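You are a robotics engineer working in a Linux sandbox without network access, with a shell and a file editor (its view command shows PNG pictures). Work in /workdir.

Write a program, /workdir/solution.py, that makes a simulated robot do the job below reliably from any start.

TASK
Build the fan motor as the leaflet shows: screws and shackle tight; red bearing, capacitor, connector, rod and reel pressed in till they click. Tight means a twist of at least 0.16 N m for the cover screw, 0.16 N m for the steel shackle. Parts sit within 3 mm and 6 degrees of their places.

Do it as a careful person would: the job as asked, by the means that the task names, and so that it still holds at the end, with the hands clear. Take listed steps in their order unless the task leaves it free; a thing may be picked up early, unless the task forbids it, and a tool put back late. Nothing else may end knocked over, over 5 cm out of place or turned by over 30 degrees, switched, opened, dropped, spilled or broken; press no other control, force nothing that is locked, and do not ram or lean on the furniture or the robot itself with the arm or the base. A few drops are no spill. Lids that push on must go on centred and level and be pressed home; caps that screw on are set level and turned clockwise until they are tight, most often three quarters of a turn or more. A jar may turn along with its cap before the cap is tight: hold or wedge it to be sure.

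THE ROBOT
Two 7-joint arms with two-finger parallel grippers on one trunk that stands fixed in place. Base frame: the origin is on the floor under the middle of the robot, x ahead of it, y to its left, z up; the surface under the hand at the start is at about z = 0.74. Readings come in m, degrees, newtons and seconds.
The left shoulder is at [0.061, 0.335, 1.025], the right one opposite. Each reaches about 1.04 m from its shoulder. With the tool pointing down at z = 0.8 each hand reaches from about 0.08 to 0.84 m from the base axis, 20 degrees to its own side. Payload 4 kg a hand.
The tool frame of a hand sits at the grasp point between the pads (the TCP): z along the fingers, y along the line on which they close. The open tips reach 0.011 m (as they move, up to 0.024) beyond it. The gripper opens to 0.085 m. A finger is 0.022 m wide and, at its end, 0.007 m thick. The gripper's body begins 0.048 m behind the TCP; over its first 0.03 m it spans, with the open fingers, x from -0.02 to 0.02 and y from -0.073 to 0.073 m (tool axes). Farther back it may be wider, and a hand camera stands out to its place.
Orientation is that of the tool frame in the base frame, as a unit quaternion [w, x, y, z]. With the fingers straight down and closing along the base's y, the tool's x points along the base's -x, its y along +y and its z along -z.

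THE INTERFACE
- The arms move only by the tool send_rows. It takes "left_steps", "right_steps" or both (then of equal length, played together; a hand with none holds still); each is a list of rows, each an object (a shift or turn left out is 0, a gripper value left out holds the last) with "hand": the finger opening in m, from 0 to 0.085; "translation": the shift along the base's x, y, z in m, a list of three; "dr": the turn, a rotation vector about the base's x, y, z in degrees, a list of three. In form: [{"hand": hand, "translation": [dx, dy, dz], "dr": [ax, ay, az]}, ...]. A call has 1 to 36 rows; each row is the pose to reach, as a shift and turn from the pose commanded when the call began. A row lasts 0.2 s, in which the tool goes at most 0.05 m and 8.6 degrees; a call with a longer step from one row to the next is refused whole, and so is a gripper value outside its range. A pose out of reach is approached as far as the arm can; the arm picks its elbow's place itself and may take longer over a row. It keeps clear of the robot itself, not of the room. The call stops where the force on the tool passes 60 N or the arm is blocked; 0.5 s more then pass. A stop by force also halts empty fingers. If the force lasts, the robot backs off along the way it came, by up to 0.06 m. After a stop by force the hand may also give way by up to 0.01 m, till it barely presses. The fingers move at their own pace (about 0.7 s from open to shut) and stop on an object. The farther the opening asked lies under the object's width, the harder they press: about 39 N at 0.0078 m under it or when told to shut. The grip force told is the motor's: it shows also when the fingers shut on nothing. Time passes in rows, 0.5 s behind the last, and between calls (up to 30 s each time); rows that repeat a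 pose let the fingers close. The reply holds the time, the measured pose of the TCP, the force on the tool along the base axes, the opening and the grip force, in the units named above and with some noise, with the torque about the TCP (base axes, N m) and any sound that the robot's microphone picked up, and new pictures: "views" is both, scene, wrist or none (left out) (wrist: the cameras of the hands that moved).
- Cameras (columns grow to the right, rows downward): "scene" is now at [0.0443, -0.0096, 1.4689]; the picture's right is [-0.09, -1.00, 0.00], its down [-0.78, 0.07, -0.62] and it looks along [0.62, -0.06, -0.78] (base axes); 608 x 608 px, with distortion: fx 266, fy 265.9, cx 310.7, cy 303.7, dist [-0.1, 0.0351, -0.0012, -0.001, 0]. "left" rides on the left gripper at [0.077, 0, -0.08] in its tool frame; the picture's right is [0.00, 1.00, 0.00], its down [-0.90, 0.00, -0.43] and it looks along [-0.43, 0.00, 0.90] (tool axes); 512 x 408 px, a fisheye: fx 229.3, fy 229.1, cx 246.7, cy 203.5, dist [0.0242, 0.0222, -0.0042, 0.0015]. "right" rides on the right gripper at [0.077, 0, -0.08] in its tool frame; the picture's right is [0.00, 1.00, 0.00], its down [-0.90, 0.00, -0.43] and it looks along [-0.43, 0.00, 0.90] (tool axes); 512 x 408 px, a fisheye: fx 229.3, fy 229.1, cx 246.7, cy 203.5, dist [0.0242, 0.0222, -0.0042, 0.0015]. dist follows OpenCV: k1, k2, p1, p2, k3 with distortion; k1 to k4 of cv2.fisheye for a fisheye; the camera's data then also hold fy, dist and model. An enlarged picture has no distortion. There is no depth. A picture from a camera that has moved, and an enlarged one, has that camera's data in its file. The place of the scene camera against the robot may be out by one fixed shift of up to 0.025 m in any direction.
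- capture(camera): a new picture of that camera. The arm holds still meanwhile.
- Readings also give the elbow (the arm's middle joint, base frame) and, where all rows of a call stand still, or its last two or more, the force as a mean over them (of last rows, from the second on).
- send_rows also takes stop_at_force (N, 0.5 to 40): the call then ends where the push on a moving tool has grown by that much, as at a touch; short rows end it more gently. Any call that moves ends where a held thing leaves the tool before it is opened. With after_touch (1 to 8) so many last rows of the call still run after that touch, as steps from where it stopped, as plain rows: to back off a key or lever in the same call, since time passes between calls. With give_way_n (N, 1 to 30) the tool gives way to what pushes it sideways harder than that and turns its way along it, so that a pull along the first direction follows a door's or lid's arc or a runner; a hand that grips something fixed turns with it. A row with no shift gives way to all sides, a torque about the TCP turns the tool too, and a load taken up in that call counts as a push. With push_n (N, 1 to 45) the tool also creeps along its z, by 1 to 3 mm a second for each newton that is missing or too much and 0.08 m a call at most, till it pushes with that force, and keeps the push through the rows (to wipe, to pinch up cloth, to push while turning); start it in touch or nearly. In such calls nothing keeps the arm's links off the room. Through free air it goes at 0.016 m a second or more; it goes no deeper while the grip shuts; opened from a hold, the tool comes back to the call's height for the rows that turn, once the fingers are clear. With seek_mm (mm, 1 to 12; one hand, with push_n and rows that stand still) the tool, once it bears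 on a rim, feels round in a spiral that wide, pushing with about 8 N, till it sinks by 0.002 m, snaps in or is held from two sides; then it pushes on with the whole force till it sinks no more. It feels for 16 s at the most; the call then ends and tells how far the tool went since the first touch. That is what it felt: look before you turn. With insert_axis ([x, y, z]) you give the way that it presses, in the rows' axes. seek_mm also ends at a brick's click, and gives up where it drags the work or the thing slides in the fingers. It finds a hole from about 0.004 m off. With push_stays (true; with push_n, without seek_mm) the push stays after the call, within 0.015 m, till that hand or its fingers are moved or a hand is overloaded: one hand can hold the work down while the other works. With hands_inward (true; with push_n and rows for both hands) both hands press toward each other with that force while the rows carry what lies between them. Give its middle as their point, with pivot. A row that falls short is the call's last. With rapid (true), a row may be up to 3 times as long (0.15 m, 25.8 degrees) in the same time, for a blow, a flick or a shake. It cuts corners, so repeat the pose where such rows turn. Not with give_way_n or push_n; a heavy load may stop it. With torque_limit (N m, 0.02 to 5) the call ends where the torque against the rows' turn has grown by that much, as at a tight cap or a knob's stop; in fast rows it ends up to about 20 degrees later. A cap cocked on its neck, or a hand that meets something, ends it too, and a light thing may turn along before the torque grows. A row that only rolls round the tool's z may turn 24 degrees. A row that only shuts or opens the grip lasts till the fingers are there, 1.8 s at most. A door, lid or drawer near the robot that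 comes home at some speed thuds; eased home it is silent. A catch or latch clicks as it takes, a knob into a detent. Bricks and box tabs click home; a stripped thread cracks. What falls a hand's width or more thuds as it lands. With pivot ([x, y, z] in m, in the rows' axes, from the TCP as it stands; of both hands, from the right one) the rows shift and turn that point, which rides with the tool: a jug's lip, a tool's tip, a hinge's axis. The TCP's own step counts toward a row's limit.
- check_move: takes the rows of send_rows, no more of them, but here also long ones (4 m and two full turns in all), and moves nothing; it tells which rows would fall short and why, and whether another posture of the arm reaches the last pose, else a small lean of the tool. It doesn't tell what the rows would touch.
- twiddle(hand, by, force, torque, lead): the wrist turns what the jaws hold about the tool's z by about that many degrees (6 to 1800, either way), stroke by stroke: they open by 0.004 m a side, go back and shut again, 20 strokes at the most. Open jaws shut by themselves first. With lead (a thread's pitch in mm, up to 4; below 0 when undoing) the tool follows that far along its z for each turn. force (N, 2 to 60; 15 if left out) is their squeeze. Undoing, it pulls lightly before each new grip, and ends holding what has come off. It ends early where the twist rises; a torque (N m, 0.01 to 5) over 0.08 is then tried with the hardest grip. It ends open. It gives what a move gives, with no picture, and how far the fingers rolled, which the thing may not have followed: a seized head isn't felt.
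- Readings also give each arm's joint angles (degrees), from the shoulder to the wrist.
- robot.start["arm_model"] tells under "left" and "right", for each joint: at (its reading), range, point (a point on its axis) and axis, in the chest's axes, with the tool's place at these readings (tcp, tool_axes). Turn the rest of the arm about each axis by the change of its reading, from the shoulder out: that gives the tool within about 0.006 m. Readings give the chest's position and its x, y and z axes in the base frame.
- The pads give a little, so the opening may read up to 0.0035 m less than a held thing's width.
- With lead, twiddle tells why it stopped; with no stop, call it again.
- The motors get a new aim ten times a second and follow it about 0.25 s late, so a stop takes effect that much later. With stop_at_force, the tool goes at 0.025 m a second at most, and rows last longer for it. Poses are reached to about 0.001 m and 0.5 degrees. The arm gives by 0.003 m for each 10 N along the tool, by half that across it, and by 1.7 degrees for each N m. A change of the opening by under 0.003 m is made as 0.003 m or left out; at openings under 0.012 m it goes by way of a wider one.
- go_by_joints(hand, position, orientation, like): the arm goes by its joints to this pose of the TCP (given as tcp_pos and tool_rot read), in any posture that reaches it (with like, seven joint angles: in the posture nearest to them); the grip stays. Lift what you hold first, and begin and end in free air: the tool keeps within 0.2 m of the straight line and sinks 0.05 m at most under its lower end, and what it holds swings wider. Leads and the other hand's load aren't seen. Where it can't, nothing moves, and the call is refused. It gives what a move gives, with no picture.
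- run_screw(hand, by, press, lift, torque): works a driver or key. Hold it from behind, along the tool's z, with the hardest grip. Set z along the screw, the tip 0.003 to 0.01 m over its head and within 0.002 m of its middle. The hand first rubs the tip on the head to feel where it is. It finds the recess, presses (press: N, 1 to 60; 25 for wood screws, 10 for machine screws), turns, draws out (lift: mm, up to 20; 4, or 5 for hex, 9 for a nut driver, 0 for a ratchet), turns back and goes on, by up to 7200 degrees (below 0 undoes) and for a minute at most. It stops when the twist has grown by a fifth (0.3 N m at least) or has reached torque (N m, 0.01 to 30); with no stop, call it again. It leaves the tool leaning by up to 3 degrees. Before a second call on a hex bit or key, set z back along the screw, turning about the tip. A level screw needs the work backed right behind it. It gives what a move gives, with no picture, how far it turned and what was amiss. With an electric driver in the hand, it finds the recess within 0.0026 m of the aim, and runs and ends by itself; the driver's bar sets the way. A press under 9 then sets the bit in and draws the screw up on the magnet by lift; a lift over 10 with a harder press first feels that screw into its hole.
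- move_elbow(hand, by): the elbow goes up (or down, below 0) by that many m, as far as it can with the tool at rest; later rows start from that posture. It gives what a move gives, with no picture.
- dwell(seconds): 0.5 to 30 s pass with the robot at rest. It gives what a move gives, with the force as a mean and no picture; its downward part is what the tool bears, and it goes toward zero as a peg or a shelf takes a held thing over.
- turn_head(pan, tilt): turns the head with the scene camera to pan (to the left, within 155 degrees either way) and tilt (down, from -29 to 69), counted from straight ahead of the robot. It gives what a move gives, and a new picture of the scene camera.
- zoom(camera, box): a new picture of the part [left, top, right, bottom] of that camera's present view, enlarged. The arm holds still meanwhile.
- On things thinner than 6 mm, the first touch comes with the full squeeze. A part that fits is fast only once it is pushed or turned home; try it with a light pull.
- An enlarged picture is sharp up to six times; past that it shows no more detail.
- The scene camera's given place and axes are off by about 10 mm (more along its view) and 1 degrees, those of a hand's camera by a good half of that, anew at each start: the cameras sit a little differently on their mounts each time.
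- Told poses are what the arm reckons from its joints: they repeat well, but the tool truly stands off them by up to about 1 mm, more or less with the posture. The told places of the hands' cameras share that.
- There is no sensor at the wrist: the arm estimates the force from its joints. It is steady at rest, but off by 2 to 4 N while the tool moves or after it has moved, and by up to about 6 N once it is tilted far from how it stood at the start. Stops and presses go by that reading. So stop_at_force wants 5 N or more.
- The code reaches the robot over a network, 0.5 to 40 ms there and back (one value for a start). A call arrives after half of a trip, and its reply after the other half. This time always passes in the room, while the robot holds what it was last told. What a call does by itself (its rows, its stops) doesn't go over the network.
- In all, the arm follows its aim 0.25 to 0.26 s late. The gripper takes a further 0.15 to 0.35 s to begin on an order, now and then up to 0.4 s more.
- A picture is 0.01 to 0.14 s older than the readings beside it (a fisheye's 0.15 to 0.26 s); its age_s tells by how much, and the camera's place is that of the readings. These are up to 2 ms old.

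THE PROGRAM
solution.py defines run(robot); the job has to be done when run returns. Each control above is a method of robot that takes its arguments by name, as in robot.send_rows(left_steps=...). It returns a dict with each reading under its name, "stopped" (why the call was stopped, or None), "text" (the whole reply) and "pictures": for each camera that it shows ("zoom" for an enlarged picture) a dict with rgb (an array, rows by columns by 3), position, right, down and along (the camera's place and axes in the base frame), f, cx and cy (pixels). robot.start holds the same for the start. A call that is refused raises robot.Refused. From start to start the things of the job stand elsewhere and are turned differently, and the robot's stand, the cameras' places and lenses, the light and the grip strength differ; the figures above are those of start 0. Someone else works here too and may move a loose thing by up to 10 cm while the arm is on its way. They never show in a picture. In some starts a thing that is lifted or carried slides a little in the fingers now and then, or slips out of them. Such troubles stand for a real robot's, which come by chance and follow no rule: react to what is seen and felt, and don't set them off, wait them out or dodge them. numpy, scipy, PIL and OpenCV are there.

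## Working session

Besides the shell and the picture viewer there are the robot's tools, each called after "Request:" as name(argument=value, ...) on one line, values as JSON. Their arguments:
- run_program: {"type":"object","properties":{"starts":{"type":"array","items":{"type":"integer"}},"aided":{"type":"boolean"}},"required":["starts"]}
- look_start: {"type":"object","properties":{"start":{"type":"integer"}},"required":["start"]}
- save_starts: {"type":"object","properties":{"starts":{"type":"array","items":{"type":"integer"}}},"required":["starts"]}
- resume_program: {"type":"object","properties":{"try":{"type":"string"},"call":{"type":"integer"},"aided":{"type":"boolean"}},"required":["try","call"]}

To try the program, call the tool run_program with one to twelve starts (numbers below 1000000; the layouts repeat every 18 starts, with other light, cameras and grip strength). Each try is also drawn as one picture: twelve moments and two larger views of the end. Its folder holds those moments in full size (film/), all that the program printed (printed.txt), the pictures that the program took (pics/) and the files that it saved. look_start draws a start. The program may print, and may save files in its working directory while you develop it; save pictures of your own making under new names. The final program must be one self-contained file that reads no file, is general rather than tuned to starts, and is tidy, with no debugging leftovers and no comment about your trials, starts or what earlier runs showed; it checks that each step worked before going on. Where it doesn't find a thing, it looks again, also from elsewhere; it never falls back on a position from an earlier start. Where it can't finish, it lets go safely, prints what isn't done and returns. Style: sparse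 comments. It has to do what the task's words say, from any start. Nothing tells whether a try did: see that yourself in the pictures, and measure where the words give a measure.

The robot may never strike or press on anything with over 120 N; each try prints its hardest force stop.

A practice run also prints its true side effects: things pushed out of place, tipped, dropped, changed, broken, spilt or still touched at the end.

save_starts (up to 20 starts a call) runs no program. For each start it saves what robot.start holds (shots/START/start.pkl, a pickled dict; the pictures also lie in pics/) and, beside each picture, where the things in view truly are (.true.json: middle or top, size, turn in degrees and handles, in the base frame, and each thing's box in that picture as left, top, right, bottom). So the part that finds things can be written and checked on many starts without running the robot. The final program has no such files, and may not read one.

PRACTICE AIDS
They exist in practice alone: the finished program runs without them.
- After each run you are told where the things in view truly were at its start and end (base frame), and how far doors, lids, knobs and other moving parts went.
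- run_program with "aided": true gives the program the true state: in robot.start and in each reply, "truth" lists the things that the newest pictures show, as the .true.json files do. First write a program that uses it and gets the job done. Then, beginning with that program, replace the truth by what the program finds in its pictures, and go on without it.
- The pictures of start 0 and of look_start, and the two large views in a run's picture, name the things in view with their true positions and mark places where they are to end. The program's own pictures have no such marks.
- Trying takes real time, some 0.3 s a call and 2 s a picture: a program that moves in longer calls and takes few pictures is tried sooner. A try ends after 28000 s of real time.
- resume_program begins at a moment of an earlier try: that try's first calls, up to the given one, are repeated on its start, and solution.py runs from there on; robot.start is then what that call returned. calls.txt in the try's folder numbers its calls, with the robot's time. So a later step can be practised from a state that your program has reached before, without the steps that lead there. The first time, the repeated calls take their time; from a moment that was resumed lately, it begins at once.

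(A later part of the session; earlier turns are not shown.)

View /tmp/m.png

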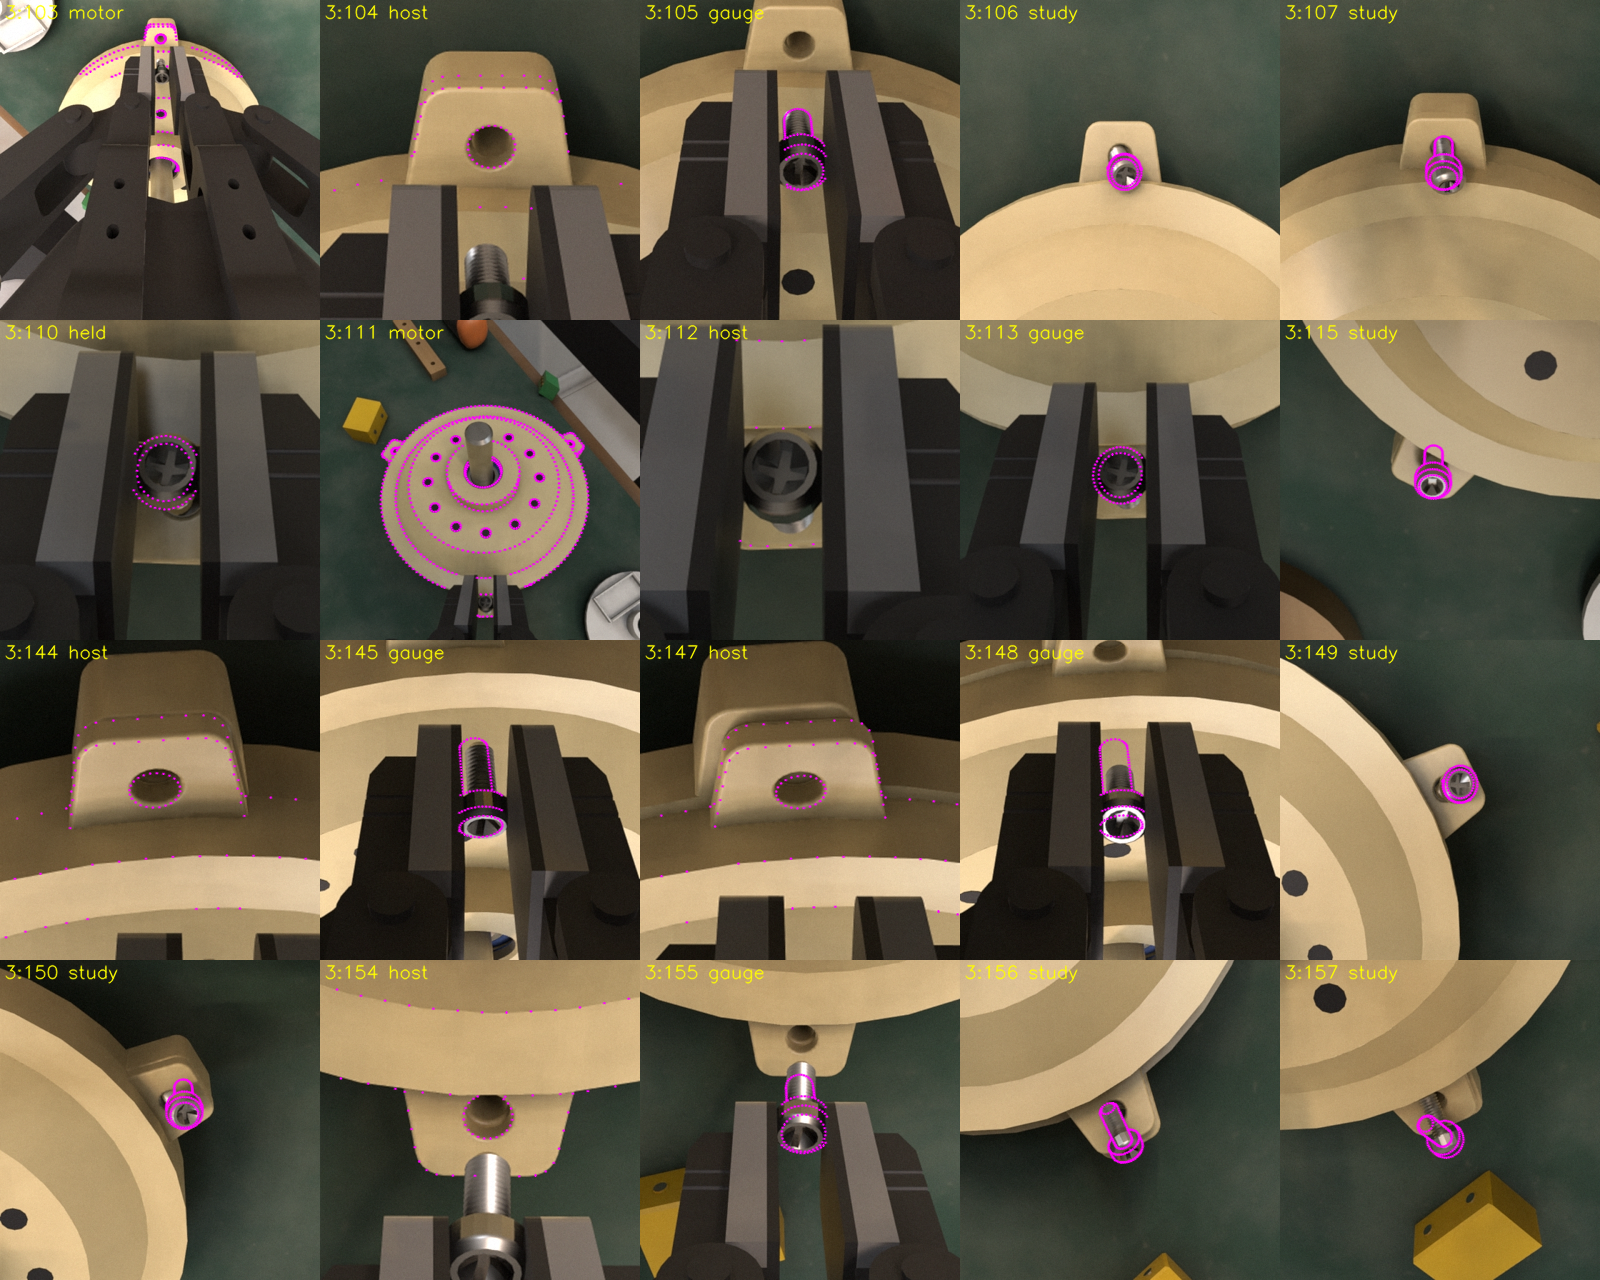

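```bash
cd /workdir && for s in 0 4 8 10 14; do echo "--- $s"; awk '/== fitting the screw 1/{f=1} /== tightening/{f=0} f' runs/032_start$s/log.txt | grep "plan screw\|lowered\|settled\|TROUBLE\|grip screw\|misfit screw" | awk '!/no grasp|nowhere/' | sed 's/^[0-9]*s c[0-9]* //; s/the commanded pose.*//' | cut -c1-150 | head -46; done
```

```text
--- 0
k82 misfit screw 1 131.11 [ -53.8 -281.8  -23.6] 79.73 154.11 True
k82 plan screw 1 right False 9.00 [-19.1   0.   16.9] [-0.  0. -1.] [ 0. -0. -1.] [450.9 144.3 754.9]
k84   grip screw 1 8.80 9.00 [ 410.8 -441.9  776.4] [ 0. -0. -1.] [ 416.1 -443.1  756.4] t80 err [ 0.1 -0.1  0.4] T t78 y-63.0 z749
k88 misfit screw 1 71.16 [-24.6 160.4 -23.6] 79.73 -60.20 True
k88 plan screw 1 right True 9.00 [-15.6   0.   30.3] [-0.4  0.7 -0.6] [-0.2  0.4 -0.9] [ 478.  -163.1  778.6]
k90   grip screw 1 8.80 9.00 [464.5 120.7 775.2] [-0.4  0.7 -0.6] [454.7 137.1 756.4] t80 err [ 0.7 -0.9  0.4] T t79 y68.0 z749
k94   settled [-0.1 -0.   9.9] [ 0.1 -0.1  0.2] [ 476.8 -163.9  796.6] t0 err [-0.2  0.1  1.6] T t1 y-72.0 z787
k94   lowered 7 [0.  0.2 0.8] 0.32 1.80 [0.3 0.2 3.4]
k96 misfit screw 1 0.29 [-0.4  0.5 -0. ] 0.00 117.09 True
k98 misfit screw 2 109.17 [ 169.7 -157.7  -23.8] 79.73 -5.72 True
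k98 plan screw 2 right False 16.30 [-14.9 -16.8  10.8] [ 0.  0. -1.] [-0.  0. -1.] [ 466.3 -350.8  754.9]
k100   grip screw 2 16.00 16.30 [ 524.8 -256.   776.6] [ 0.  0. -1.] [ 525.2 -248.7  756.4] t80 err [ 0.2 -0.7  0.4] T t85 y-106.0 z750
k104 misfit screw 2 126.10 [ 120.1 -258.3  -23.8] 79.71 63.91 True
k104 plan screw 2 left True 9.00 [-16.5   0.   29.9] [ 0.1 -0.8 -0.6] [-0.2 -0.4 -0.9] [474.1 -16.7 778.7]
k106   grip screw 2 8.80 9.00 [ 466.6 -324.9  775. ] [ 0.  -0.8 -0.6] [ 467.  -343.4  756.4] t80 err [0.  0.6 0.4] T t79 y-33.0 z749
k107 TROUBLE fitting the screw 2 send_rows was refused: row 1 steps farther than a row can; nothing moved
k110 misfit screw 2 35.39 [ 78.9 -17.1 -23.8] 79.73 147.59 True
k110 plan screw 2 left False 9.00 [-19.7   0.   17. ] [-0.  0. -1.] [-0.  0. -1.] [464.6 131.4 754.9]
k112   grip screw 2 8.80 9.00 [540.5 -28.8 775.9] [-0.  0. -1.] [545.1 -31.2 756.4] t80 err [ 0.1 -0.2  0.4] T t78 y-123.0 z748
k116 misfit screw 2 71.63 [ -9.3 148.4 -23.8] 79.73 137.28 True
k116 plan screw 2 right True 9.00 [-14.6   0.   30.1] [ 0.7 -0.4 -0.5] [-0.2 -0.3 -0.9] [474.1 -16.7 778.7]
k118   grip screw 2 8.80 9.00 [441.3 145.  773.9] [ 0.8 -0.4 -0.5] [457.9 136.  756.4] t80 err [-0.1 -0.   0.4] T t78 y-131.0 z748
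k122 TROUBLE fitting the screw 2 the fingers are in the way of the screw 2
k125 misfit screw 2 80.63 [ 107.4 -138.7  -25.9] 0.27 -126.67 True
k125 plan screw 2 right True 9.00 [-7.   0.  32.3] [-0. -0. -1.] [ 0.  0. -1.] [475.8 -18.6 778.6]
k126   grip screw 2 8.80 9.00 [ 464.3 -233.9  784.2] [-0. -0. -1.] [ 457.1 -232.8  760.7] t0 err [0.1 0.2 0.7] T t1 y-78.0 z752
k130   settled [ 0.1 -0.4  9.9] [ 0.  -0.4 -0.2] [476.6 -18.2 796.6] t0 err [-0.4 -0.2  0.6] T t1 y-13.0 z788
k130   lowered 7 [0.1 0.6 0.2] -0.94 1.80 [-1.7 -0.2  1.7]
k132 misfit screw 2 0.46 [0.2 1.  0. ] 0.00 0.70 True
k134 misfit screw 3 186.94 [  62.6 -411.8  -35.7] 79.73 47.51 True
k134 plan screw 3 right False 9.00 [21.2  0.  12.2] [ 0.  0. -1.] [ 0.  0. -1.] [550.4 -31.6 754.9]
k135   grip screw 3 8.80 9.00 [ 416.6 -500.2  765.8] [ 0.  0. -1.] [ 416.8 -501.   744.4] t80 err [-0.2 -1.   0.4] T t78 y11.0 z737
k139 misfit screw 3 99.59 [200.2  62.6 -23.7] 79.73 49.23 True
k139 plan screw 3 right False 16.30 [-17.7  10.4  11.3] [ 0.  0. -1.] [-0.  0. -1.] [464.6 131.4 754.9]
k141   grip screw 3 16.50 16.30 [553.9 -24.5 776.3] [ 0.  0. -1.] [554.  -23.9 756.4] t80 err [-0.   0.1  0.4] T t85 y-9.0 z750
k145 misfit screw 3 116.32 [116.5 226.3 -23.7] 79.73 144.58 True
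k145 plan screw 3 right True 9.00 [-14.6   0.   30.1] [ 0.8 -0.3 -0.5] [ 0.3  0.  -0.9] [350.3 -94.  778.6]
k147   grip screw 3 8.80 9.00 [441.6 143.5 774. ] [ 0.8 -0.4 -0.5] [459.2 135.6 756.4] t80 err [0.2 0.6 0.4] T t79 y100.0 z749
k151 TROUBLE fitting the screw 3 the fingers are in the way of the screw 3
k154 misfit screw 3 80.59 [ 107.3 -138.7  -25.8] 0.14 6.70 True
k154 plan screw 3 right True 9.00 [ 7.   0.  32.9] [ 0.  0. -1.] [-0.  0. -1.] [350.1 -92.2 778.5]
k155   grip screw 3 8.80 9.00 [ 450.8 -234.   785.1] [ 0.  0. -1.] [ 457.7 -230.9  760.7] t0 err [-0.3  0.1  0.7] T t0 y-14.0 z752
k159   settled [-0.5 -0.3  9.9] [-0.1  0.1  0.1] [348.8 -92.5 797.2] t0 err [-0.2 -0.5  1.2] T t1 y-37.0 z788
k159   lowered 7 [-0.7  0.1  2.7] -1.99 1.80 [-1.6 -0.1  1.6]
k159   lowered 11 [-0.4  0.3  2.7] -1.99 1.80 [-1.6 -0.4  1.9]
k159   lowered 0 [-0.1  2.  -1.1] -1.99 1.80 [-2.1  0.7 -0.3]
--- 4
k83 misfit screw 1 99.66 [ -80.8 -200.1  -23.1] 76.51 -18.09 True
k83 plan screw 1 right False 16.30 [-21.9   7.1  12.1] [-0.1 -0.3 -0.9] [-0.1 -0.1 -1. ] [504.9 -13.7 754.9]
k85   grip screw 1 4.00 16.30 [ 354.4 -363.3  781.6] [-0.1 -0.3 -0.9] [ 353.1 -365.4  757.1] t77 err [5.1 1.6 1.1] T t81 y-149.0 z749
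k85 TROUBLE fitting the screw 1 the fingers did not close on the screw 1
k87 misfit screw 1 100.08 [ -85.7 -199.7  -23.4] 76.36 -12.43 True
k87 plan screw 1 right False 16.30 [-21.9   7.1  12.1] [-0.1 -0.3 -0.9] [-0.1 -0.1 -1. ] [504.9 -13.7 754.9]
k89   grip screw 1 16.80 16.30 [ 348.  -363.6  779.4] [-0.1 -0.3 -0.9] [ 348.7 -365.3  756.8] t76 err [ 1.7  2.7 -0.2] T t87 y-118.0 z751
k93 misfit screw 1 40.49 [ 76.6   1.9 -23.4] 79.61 -17.59 True
k93 plan screw 1 right False 16.30 [-19.8  -5.4  11.7] [ 0. -0. -1.] [ 0.  0. -1.] [400.9 145.3 754.9]
k95   grip screw 1 16.30 16.30 [508.8 -19.5 776.4] [ 0.  0. -1.] [508.4 -20.  756.4] t80 err [0.4 0.  0.4] T t84 y-165.0 z749
k99 misfit screw 1 72.54 [-25.7 163.4 -23.4] 79.73 -69.51 True
k99 plan screw 1 right True 9.00 [-16.5   0.   29.9] [-0.4  0.7 -0.6] [-0.2 -0.4 -0.9] [426.4 -15.9 778.3]
k101   grip screw 1 8.80 9.00 [414.2 123.7 774.8] [-0.4  0.7 -0.6] [405.1 139.8 756.4] t80 err [ 0.1 -0.2  0.4] T t78 y172.0 z749
k105   settled [0.1 0.  9.3] [-0.  -0.   0.1] [427.2 -16.3 795.8] t0 err [0.2 0.7 0.8] T t1 y79.0 z787
k105   lowered 7 [0.4 0.2 2.1] 1.45 1.80 [ 1.4 -0.3  1.7]
k105   lowered 11 [0.4 0.2 2.3] 1.45 1.80 [ 1.4 -0.3  1.7]
k105   lowered 0 [ 4.7 -4.8  1.1] 1.45 1.80 [-1.1 -1.2  0.7]
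k107 misfit screw 1 3.36 [ 4.  -8.3  0.5] 14.97 112.19 True
k107 plan screw 1 left True 9.00 [ 2.9  0.  36.2] [-0.3 -0.5 -0.8] [-0.2 -0.4 -0.9] [427.1 -16.3 778.5]
k109   grip screw 1 9.10 9.00 [435.5 -12.6 811.8] [-0.3 -0.5 -0.8] [431.5 -21.5 786.7] t15 err [-0.5 -0.5  0.7] T t2 y78.0 z778
k113   settled [-0.1  0.3  9.8] [-0.4 -0.  -0.2] [431.9 -20.5 796.8] t0 err [-0.1 -0.5  0.8] T t11 y79.0 z787
k113   lowered 7 [ 0.  -0.2  5.6] 0.90 1.80 [0.3 1.  2.9]
k113   lowered 11 [ 0.2 -0.6  5.4] 0.90 1.80 [-1.2  2.3 10.6]
k113   lowered 0 [ 1.1 -0.8 -1. ] 0.90 1.80 [0.8 0.4 2.1]
k115 misfit screw 1 0.98 [ 1.9 -1.   0. ] 0.00 57.76 True
k117 misfit screw 2 72.49 [ -40.6 -147.2  -19.2] 131.22 -148.91 True
k117 plan screw 2 left False 9.00 [-22.3   0.   12.8] [ 0.4  0.  -0.9] [-0.4  0.2 -0.9] [414.6 132.4 754.9]
k119   grip screw 2 0.00 9.00 [ 232.6 -236.3  769. ] [ 0.4  0.  -0.9] [ 252.1 -233.3  754.4] t131 err [0.1 8.7 7.4] T t110 y-131.0 z738
k119 TROUBLE fitting the screw 2 the fingers did not close on the screw 2
k121 misfit screw 2 76.31 [ -42.1 -161.2  -29.8] 104.37 106.81 True
k123 misfit screw 2 76.09 [ -41.6 -159.8  -28.5] 107.72 110.80 True
k125 misfit screw 2 76.10 [ -41.8 -159.9  -28.5] 107.72 110.34 True
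k127 misfit screw 2 76.02 [ -41.9 -159.7  -28.5] 107.72 109.73 True
k129 misfit screw 2 76.17 [ -41.9 -160.   -28.5] 107.72 110.52 True
k131 misfit screw 2 76.06 [ -41.7 -159.9  -28.5] 107.72 109.38 True
k133 misfit screw 2 76.16 [ -41.8 -159.8  -29. ] 108.06 112.02 True
k135 misfit screw 2 76.10 [ -41.8 -159.8  -28.7] 108.18 117.94 True
k137 misfit screw 2 76.23 [ -41.8 -159.8  -28.8] 109.15 118.18 True
k139 misfit screw 2 76.21 [ -41.8 -159.9  -28.8] 109.15 117.85 True
k141 misfit screw 2 76.24 [ -41.9 -159.9  -28.8] 109.15 117.73 True
k143 misfit screw 2 76.32 [ -41.9 -160.1  -28.5] 109.22 100.66 True
k143 plan screw 2 left False 9.00 [-22.9   0.   17.6] [ 0.1 -0.1 -1. ] [-0.3  0.2 -0.9] [414.6 132.4 754.9]
k145   grip screw 2 8.80 9.00 [ 237.6 -231.8  766.3] [ 0.1 -0.1 -1. ] [ 251.5 -240.9  747.7] t109 err [-0.5  0.1  0.7] T t109 y-138.0 z738
k149 misfit screw 2 113.97 [115.2 219.1 -24. ] 79.73 138.71 True
k149 plan screw 2 right True 9.00 [-15.6   0.   30.3] [ 0.7 -0.4 -0.6] [-0.2  0.4 -0.9] [ 422.5 -167.6  778.9]
k151   grip screw 2 8.80 9.00 [392.2 146.8 775.4] [ 0.7 -0.4 -0.6] [408.4 136.9 756.4] t80 err [-0.6 -0.1  0.4] T t78 y-110.0 z748
--- 8
k130 misfit screw 1 73.57 [ -84.3 -135.7  -26.2] 0.00 -6.49 True
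k130 plan screw 1 right True 9.00 [-0.9  0.  34.5] [ 0.3 -0.1 -0.9] [ 0.2  0.3 -0.9] [623.   33.9 778.5]
k132   grip screw 1 9.00 9.00 [ 543.6 -250.4  786.5] [ 0.3 -0.1 -0.9] [ 542.8 -250.5  760.3] t0 err [-1.2 -0.5  0.3] T t1 y-90.0 z752
k133 TROUBLE fitting the screw 1 the right arm stopped: stopped in row 8 (right hand): the held thing left the tool; 
k139 misfit screw 1 46.72 [-75.  -54.3 -23.9] 79.73 140.82 True
k139 plan screw 1 right False 16.30 [-19.8  -5.4  11.7] [-0. -0. -1.] [-0.  0. -1.] [ 615.3 -300.8  754.6]
k141   grip screw 1 16.40 16.30 [ 546.4 -164.2  776.1] [-0. -0. -1.] [ 546.5 -164.7  756. ] t80 err [-0.5 -0.7 -0. ] T t81 y-104.0 z749
k145 misfit screw 1 82.34 [ -11.3 -187.6  -23.9] 79.73 80.25 True
k145 plan screw 1 left True 9.00 [-16.5   0.   29.9] [ 0.1 -0.8 -0.6] [ 0.4  0.  -0.9] [497.9 -43.9 778.5]
k147   grip screw 1 9.00 9.00 [ 614.6 -274.4  774.9] [ 0.1 -0.8 -0.6] [ 616.  -293.4  756. ] t80 err [ 0.   0.6 -0. ] T t78 y-158.0 z748
k151   settled [-0.1 -0.2 10.7] [ 0.5 -0.3  0.2] [496.9 -42.5 797.5] t1 err [-0.1 -1.5 -0.5] T t8 y151.0 z790
k151   lowered 7 [ 0.2 -1.3  5.2] -0.57 1.80 [0.7 0.9 2.5]
k151   lowered 11 [ 0.1 -1.3  1.2] -0.57 1.80 [0.1 1.1 4.9]
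k153 misfit screw 1 4.84 [-1.2  1.1  6.6] 48.44 -54.08 True
k153 plan screw 1 right True 9.00 [14.8  0.  30.7] [-0.1  0.5 -0.8] [ 0.3  0.  -0.9] [496.9 -42.5 778.6]
k155   grip screw 1 9.00 9.00 [496.1 -58.  813.8] [ 0.   0.5 -0.8] [500.8 -48.4 790.6] t48 err [ 1.8 -2.4  2.6] T t41 y157.0 z778
k159 TROUBLE fitting the screw 1 the fingers are in the way of the screw 1
k162 misfit screw 1 31.25 [-20.2 -65.9 -24. ] 79.73 90.77 True
k162 plan screw 1 right False 16.30 [-17.7  10.4  11.3] [ 0.  0. -1.] [ 0.  0. -1.] [ 616.3 -299.8  754.6]
k164   grip screw 1 16.40 16.30 [ 605.5 -173.5  776.5] [ 0.  0. -1.] [ 605.2 -172.3  756. ] t80 err [-2.8 -0.3 -0. ] T t83 y-159.0 z750
k168 misfit screw 1 81.85 [  -9.9 -186.5  -24. ] 79.73 83.57 True
k168 plan screw 1 left True 9.00 [-16.5   0.   29.9] [ 0.1 -0.8 -0.6] [ 0.4  0.  -0.9] [496.9 -44.3 778.5]
k170   grip screw 1 9.00 9.00 [ 615.8 -274.1  775.5] [ 0.  -0.8 -0.6] [ 615.6 -292.5  756. ] t80 err [-0.4  0.5 -0. ] T t78 y176.0 z749
k174   settled [ 0.1 -0.1 10.3] [-0.2 -0.1 -0.3] [497.6 -43.  796.4] t0 err [ 0.6  1.  -0.6] T t1 y79.0 z789
k174   lowered 7 [ 0.4 -0.7  2.4] -1.61 1.80 [0.3 1.3 1.8]
k174   lowered 11 [ 1.1 -0.8  2.1] -1.61 1.80 [-0.9  2.6  8.2]
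k174   lowered 0 [-1.1  4.2 -0.9] -1.61 1.80 [0.4 0.5 0.1]
k176 misfit screw 1 1.75 [-1.8  3.4  0. ] 0.00 1.71 True
k176 plan screw 1 left True 9.00 [ 8.   0.  32.3] [-0.  0. -1.] [-0. -0. -1.] [497.5 -42.8 778. ]
k177   grip screw 1 9.00 9.00 [488.9 -40.  810.3] [ 0. -0. -1.] [496.5 -39.7 786.1] t0 err [-0.5  0.3  0.1] T t0 y77.0 z778
k181   settled [-0.2  0.  10.1] [-0.1  0.1  0. ] [495.6 -40.3 794.9] t0 err [-0.4  0.7 -0.1] T t1 y78.0 z787
k181   lowered 7 [-0.1 -0.3  3.9] -1.68 1.80 [0.6 1.1 2.1]
k181   lowered 11 [ 0.4 -0.9  3.7] -1.68 1.80 [-1.7  3.1 11.4]
k181   lowered 0 [0.1 2.  0.3] -1.68 1.80 [-0.1  0.4  1.1]
k183 misfit screw 1 0.53 [0.5 1.  0. ] 0.00 -179.22 True
k185 misfit screw 2 87.17 [ -80.7 -172.3  -24.4] 0.00 1.79 True
k185 plan screw 2 right True 9.00 [-7.   0.  32.3] [-0. -0. -1.] [-0. -0. -1.] [ 624.3 -112.3  776.7]
k187   grip screw 2 9.00 9.00 [ 549.6 -285.1  784.2] [-0. -0. -1.] [ 542.5 -285.4  760.3] t0 err [-1.5 -0.4  0.3] T t0 y-90.0 z752
k191 TROUBLE fitting the screw 2 the fingers are in the way of the screw 2
k194 misfit screw 2 33.91 [-17.9 -68.  -24.9] 0.26 123.10 True
k194 plan screw 2 right True 9.00 [-3.6  0.  33.3] [ 0.2  0.1 -1. ] [ 0.1  0.2 -1. ] [619.5  34.9 777.2]
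k195   grip screw 2 9.00 9.00 [ 609.8 -179.6  785.6] [ 0.2  0.1 -1. ] [ 605.9 -180.5  760.3] t0 err [-1.1 -0.5  0.3] T t2 y-151.0 z752
k199   settled [0.1 0.1 9.7] [-0.   0.2 -0. ] [622.8  33.8 795.1] t0 err [-1.2 -1.2  0.1] T t1 y-110.0 z787
k199   lowered 7 [0.8 0.3 4. ] -1.15 1.80 [-0.3  0.4  5. ]
k199   lowered 11 [0.9 0.3 4. ] -1.15 1.80 [-0.3  0.3  5.1]
k199   lowered 0 [ 1.3 -1.8  0.5] -1.15 1.80 [ 0.6  0.6 -0.1]
--- 10
k89 misfit screw 1 73.14 [ -82.4 -135.7  -25.9] 0.00 -0.79 True
k89 plan screw 1 right True 9.00 [ 7.   0.  32.3] [-0.  0. -1.] [ 0.  0. -1.] [398.5  58.6 778.4]
k91   grip screw 1 8.70 9.00 [ 436.6 -151.8  784.1] [ 0.  0. -1.] [ 443.6 -150.5  760.6] t0 err [-0.4 -0.5  0.6] T t0 y-90.0 z752
k95 TROUBLE fitting the screw 1 the fingers are in the way of the screw 1
k98 misfit screw 1 38.66 [ 80.4  -8.5 -26.3] 0.12 176.14 True
k98 plan screw 1 left True 9.00 [-4.6  0.  33.4] [ 0.2 -0.1 -1. ] [ 0.1 -0.1 -1. ] [527.3 -12.6 778.8]
k99   grip screw 1 8.70 9.00 [612.1 124.1 785.5] [ 0.2 -0.  -1. ] [607.  125.8 760.6] t0 err [-0.  -0.2  0.6] T t1 y-101.0 z752
k103   settled [-0.3  0.6  9.7] [ 0.1 -0.5 -0.1] [526.9 -12.8 796.4] t0 err [-0.1  0.2  0.4] T t1 y-144.0 z788
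k103   lowered 7 [ 0.  -0.2 -0.2] -0.94 1.80 [-1.   1.1 -0.3]
k105 misfit screw 1 0.52 [-1.2 -0.4 -0.8] 3.34 -2.89 True
k107 misfit screw 2 114.02 [  44.3 -245.5  -26.1] 0.00 0.37 True
k107 plan screw 2 right True 9.00 [ 6.1  0.  35.3] [-0.1 -0.  -1. ] [-0.1  0.  -1. ] [399.7  60.4 778.7]
k108   grip screw 2 8.70 9.00 [ 438.5 -186.6  788. ] [-0.1 -0.  -1. ] [ 443.7 -185.1  760.6] t0 err [-0.3 -0.1  0.6] T t0 y-90.0 z752
k112   settled [-0.2 -0.1 10.7] [ 0.2 -0.1 -0.1] [399.3  59.9 797.5] t0 err [-0.7 -0.1  0.5] T t1 y-105.0 z789
k112   lowered 7 [-0.6 -0.5  0.1] -3 1.80 [-0.3 -0.7 -0.2]
k114 misfit screw 2 0.19 [-0.  -0.4  0. ] 0.00 -175.69 True
k116 misfit screw 3 112.29 [-144.  -193.8  -24. ] 79.73 -68.84 True
k116 plan screw 3 right False 9.00 [19.9  0.  18.8] [-0.   0.1 -1. ] [ 0.  -0.1 -1. ] [ 516.3 -179.8  754.8]
k118   grip screw 3 8.70 9.00 [391.  -70.6 777.5] [-0.   0.1 -1. ] [387.2 -64.9 756.2] t80 err [-0.8  0.1  0.2] T t79 y177.0 z749
k122 misfit screw 3 139.70 [  -9.8 -315.2  -24. ] 79.73 79.91 True
k122 plan screw 3 left True 9.00 [-16.5   0.   29.9] [ 0.  -0.8 -0.6] [-0.2 -0.4 -0.9] [526.  135.1 778.8]
k124   grip screw 3 8.70 9.00 [ 515.5 -154.4  776.2] [ 0.  -0.8 -0.6] [ 516.1 -172.7  756.2] t80 err [ 0.1 -0.7  0.2] T t78 y-36.0 z748
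k128   settled [ 0.2  0.3 10. ] [ 0.1 -0.  -0.1] [527.2 133.6 796.3] t0 err [0.2 0.6 0.3] T t1 y76.0 z788
k128   lowered 7 [0.3 0.2 0.4] -0.42 1.80 [-1.5  2.2  0. ]
k130 misfit screw 3 0.32 [ 0.1 -0.7  0. ] 0.00 -1.37 True
--- 14
k82 misfit screw 1 73.23 [ -83.  -135.7  -25.5] 0.00 0.70 True
k82 plan screw 1 right True 9.00 [ 7.   0.  32.9] [-0. -0. -1.] [ 0.  0. -1.] [399.9   7.6 778.4]
k84   grip screw 1 8.70 9.00 [ 436.6 -202.9  784.1] [ 0.  0. -1.] [ 444.1 -201.2  760.9] t0 err [ 0.1 -1.2  0.9] T t1 y-90.0 z752
k88   settled [-0.3 -0.4  9.4] [-0.   0.1  0.2] [399.8   9.3 796.2] t0 err [-0.2 -0.7  1.2] T t1 y-106.0 z787
k88   lowered 7 [-0.2 -0.6  0.4] -0.79 1.80 [-2.1 -1.2  2.6]
k90 misfit screw 1 0.24 [ 0.  -0.5  0. ] 0.00 -176.75 True
k92 misfit screw 2 151.78 [  14.1 -331.   -21.8] 180.00 -102.36 True
k94 misfit screw 2 151.61 [  13.9 -330.6  -21.8] 180.00 -99.68 True
k96 misfit screw 2 151.83 [  13.5 -331.2  -21.8] 180.00 14.10 True
k98 misfit screw 2 151.58 [  14.  -330.6  -21.8] 180.00 150.34 True
k100 misfit screw 2 151.63 [  14.  -330.7  -21.8] 180.00 -121.61 True
k102 misfit screw 2 151.61 [  15.1 -330.5  -21.3] 178.71 103.22 True
k104 misfit screw 2 151.45 [  13.7 -330.3  -21.8] 179.78 -126.29 True
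k106 misfit screw 2 151.53 [  14.3 -330.5  -21.8] 179.78 -123.78 True
k108 misfit screw 2 151.62 [  13.9 -330.7  -21.8] 179.78 -122.64 True
k110 misfit screw 2 151.26 [  14.1 -329.9  -21.8] 179.78 -120.91 True
k112 misfit screw 2 151.60 [  14.  -330.6  -21.8] 180.00 -134.30 True
k114 misfit screw 2 151.50 [  14.  -330.4  -21.8] 180.00 -124.73 True
k116 misfit screw 2 151.60 [  14.5 -330.5  -21.2] 178.55 90.40 True
k118 misfit screw 2 151.75 [  15.1 -330.9  -21.8] 180.00 -142.68 True
```

```bash
cd /workdir; wc -l src/*.py dev/*.py; ls runs | tail -5; cat dev/build.py dev/devlog.py dev/ed.py
```

```text
   218 src/a_geom.py
   114 src/b_parts.py
   252 src/c_vision.py
   205 src/d_arm.py
   105 src/e_bench.py
   218 src/f_find.py
   238 src/g_plan.py
   215 src/h_look.py
   147 src/i_hands.py
   379 src/j_job.py
    42 dev/base.py
    12 dev/build.py
    54 dev/collect.py
    45 dev/devlog.py
     3 dev/ed.py
    44 dev/hdr.py
    22 dev/mont.py
    20 dev/resume.py
    27 dev/show.py
   129 dev/tools.py
     6 dev/truth.py
  2495 total
032_start2
032_start3
032_start4
032_start7
032_start8
import glob,sys,re,base64,zlib
mode=sys.argv[1] if len(sys.argv)>1 else 'dev'
parts=[open(f).read() for f in sorted(glob.glob('/workdir/src/*.py'))]
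s='\n\n'.join(parts); extras=sys.argv[2:]
if mode=='final':
    s=''.join(l for l in s.splitlines(True) if not l.rstrip().endswith('#dev'))
else:
    s+='\n\n'+open('/workdir/dev/devlog.py').read()
    if mode=='resume':
        s+='\n_SAVED=%r\n'%base64.b64encode(zlib.compress(open(f'/workdir/runs/{extras[0]}/s{int(extras[1]):04d}.pkl','rb').read()))+open('/workdir/dev/resume.py').read(); extras=extras[2:]
    for extra in extras: s+='\n\n'+open(extra).read()
open('/workdir/solution.py','w').write(s); compile(s,'solution.py','exec'); print(len(s.splitlines()),'lines')
import pickle, time, traceback, os
_T0=time.time(); _STATE={'t':0,'n':0,'calls':0,'truth':[]}
np.set_printoptions(precision=1,suppress=True,linewidth=250)
_NAMES={'green connector':'connector','steel shackle':'shackle','top motor cover':'cover','rotor ring':'ring','white bracket':'bracket','cross screwdriver':'driver','yellow capacitor':'capacitor','short down rod':'rod','brown canopy':'canopy','copper stator':'stator','blue bearing':'blue bearing','cover screw':'screw','red bearing':'red bearing','brass spacer':'spacer','rubber reel':'reel'}
def log(*a):
    with open('log.txt','a') as f: print(f"{_STATE['t']:.0f}s c{_STATE['calls']} k{_STATE['n']}",*[f'{x:.2f}' if isinstance(x,(float,np.floating)) else x for x in a],file=f)
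def log_call(arm,name,arguments,reply):
    _STATE['t']=reply.get('t',_STATE['t']); _STATE['calls']+=1
    T=reply.get('truth')
    if T:
        T=T if isinstance(T,list) else T.get('things',[]); names={t['name'] for t in T}
        old=[t for t in _STATE['truth'] if t['name'] not in names or t['name']=='cover screw' and all(norm(np.array(t['centre'])-u['centre'])>.012 for u in T if u['name']==t['name'])]
        _STATE['truth']=list(T)+old[:30]
    for l in reply['text'].splitlines():
        if l.startswith('heard'): log('   ',l)
    if name=='check_move' and 'every row is in reach' not in reply['text']: log('    check',arm.side,reply['text'][:200].replace('\n',' '))
    if reply.get('stopped') and not {'stop_at_force','torque_limit','seek_mm'}&set(arguments): log('    STOP',reply['stopped'])
def told(job,name,pose=None,host=None):
    pose=pose or job.places.get(name)
    if pose is None: return ('none',)
    S=SHAPES[name]; c=pose((S.low+S.high)/2); T=[t for t in _STATE['truth'] if _NAMES.get(t['name'])==name.rstrip(' 123')]
    out=[c,'t%.0f'%pose.tilt]
    if T:
        t=min(T,key=lambda t:norm(np.array(t['centre'])*1000-c)); out+=['err',c-np.array(t['centre'])*1000,'T t%s y%s z%.0f'%(t['tilt'],t['yaw'],t['foot_top_z'][0]*1000)]
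    return out
def _plain(x):
    if isinstance(x,Pose): return ('P',x.p,x.R)
    if isinstance(x,dict): return {k:_plain(v) for k,v in x.items()}
    if isinstance(x,(list,tuple)): return [_plain(v) for v in x]
    return x
def keep(tag,view,items,**k):
    _STATE['n']+=1
    d=dict(tag=tag,jpg=cv2.imencode('.png',view.rgb)[1],camera=view.camera,f=view.f,centre=view.centre,tint=view.tint,hand=view.hand.astype(np.float32),blockers=view.blockers.astype(np.float32),items=items,**k)
    pickle.dump(_plain(d),open(f"k{_STATE['n']:03d}.pkl",'wb'))
def checkpoint(job,what):
    d=dict(places=job.places,floor=job.bench.backdrop,table=(job.bench.table.corner,),board0=job.bench.table.heights[600,850],
        job={k:v for k,v in vars(job).items() if k not in('arms','bench','finder','places','views')},state=_STATE,
        arms=[{k:(tuple(v) if k=='load' and v else {a:(np.zeros(b.shape[:2]+(0,)) if a=='rgb' else b) for a,b in v.items()} if k=='lens' else v) for k,v in vars(a).items() if k not in('robot','readings')} for a in job.arms],
        readings={k:v for k,v in job.arms[0].readings.items() if k.startswith(('left','right'))})
    pickle.dump(_plain(d),open(f"s{_STATE['calls']:04d}.pkl",'wb')); log('==',what)
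_log_call=log_call
def log_call(arm,name,arguments,reply):
    _log_call(arm,name,arguments,reply)
    if name not in('zoom','check_move','capture'):
        with open('trace.txt','a') as f: print(_STATE['calls'],name[:5],arm.side[0],arm.pose.p.round(1),(arm.pose.R[:,2]*10).round(),(arm.read('elbow')*1000).round(),arm.read('joint angles').round(),arm.read('wrist_force'),round(arm.width,1),file=f)
def sub(f,a,b,n=1):
    f='/workdir/src/'+f+'.py' if '/' not in f else f
    s=open(f).read(); assert s.count(a)>=1,(f,a); assert n!=1 or s.count(a)==1,('many',f,a); open(f,'w').write(s.replace(a,b))
```

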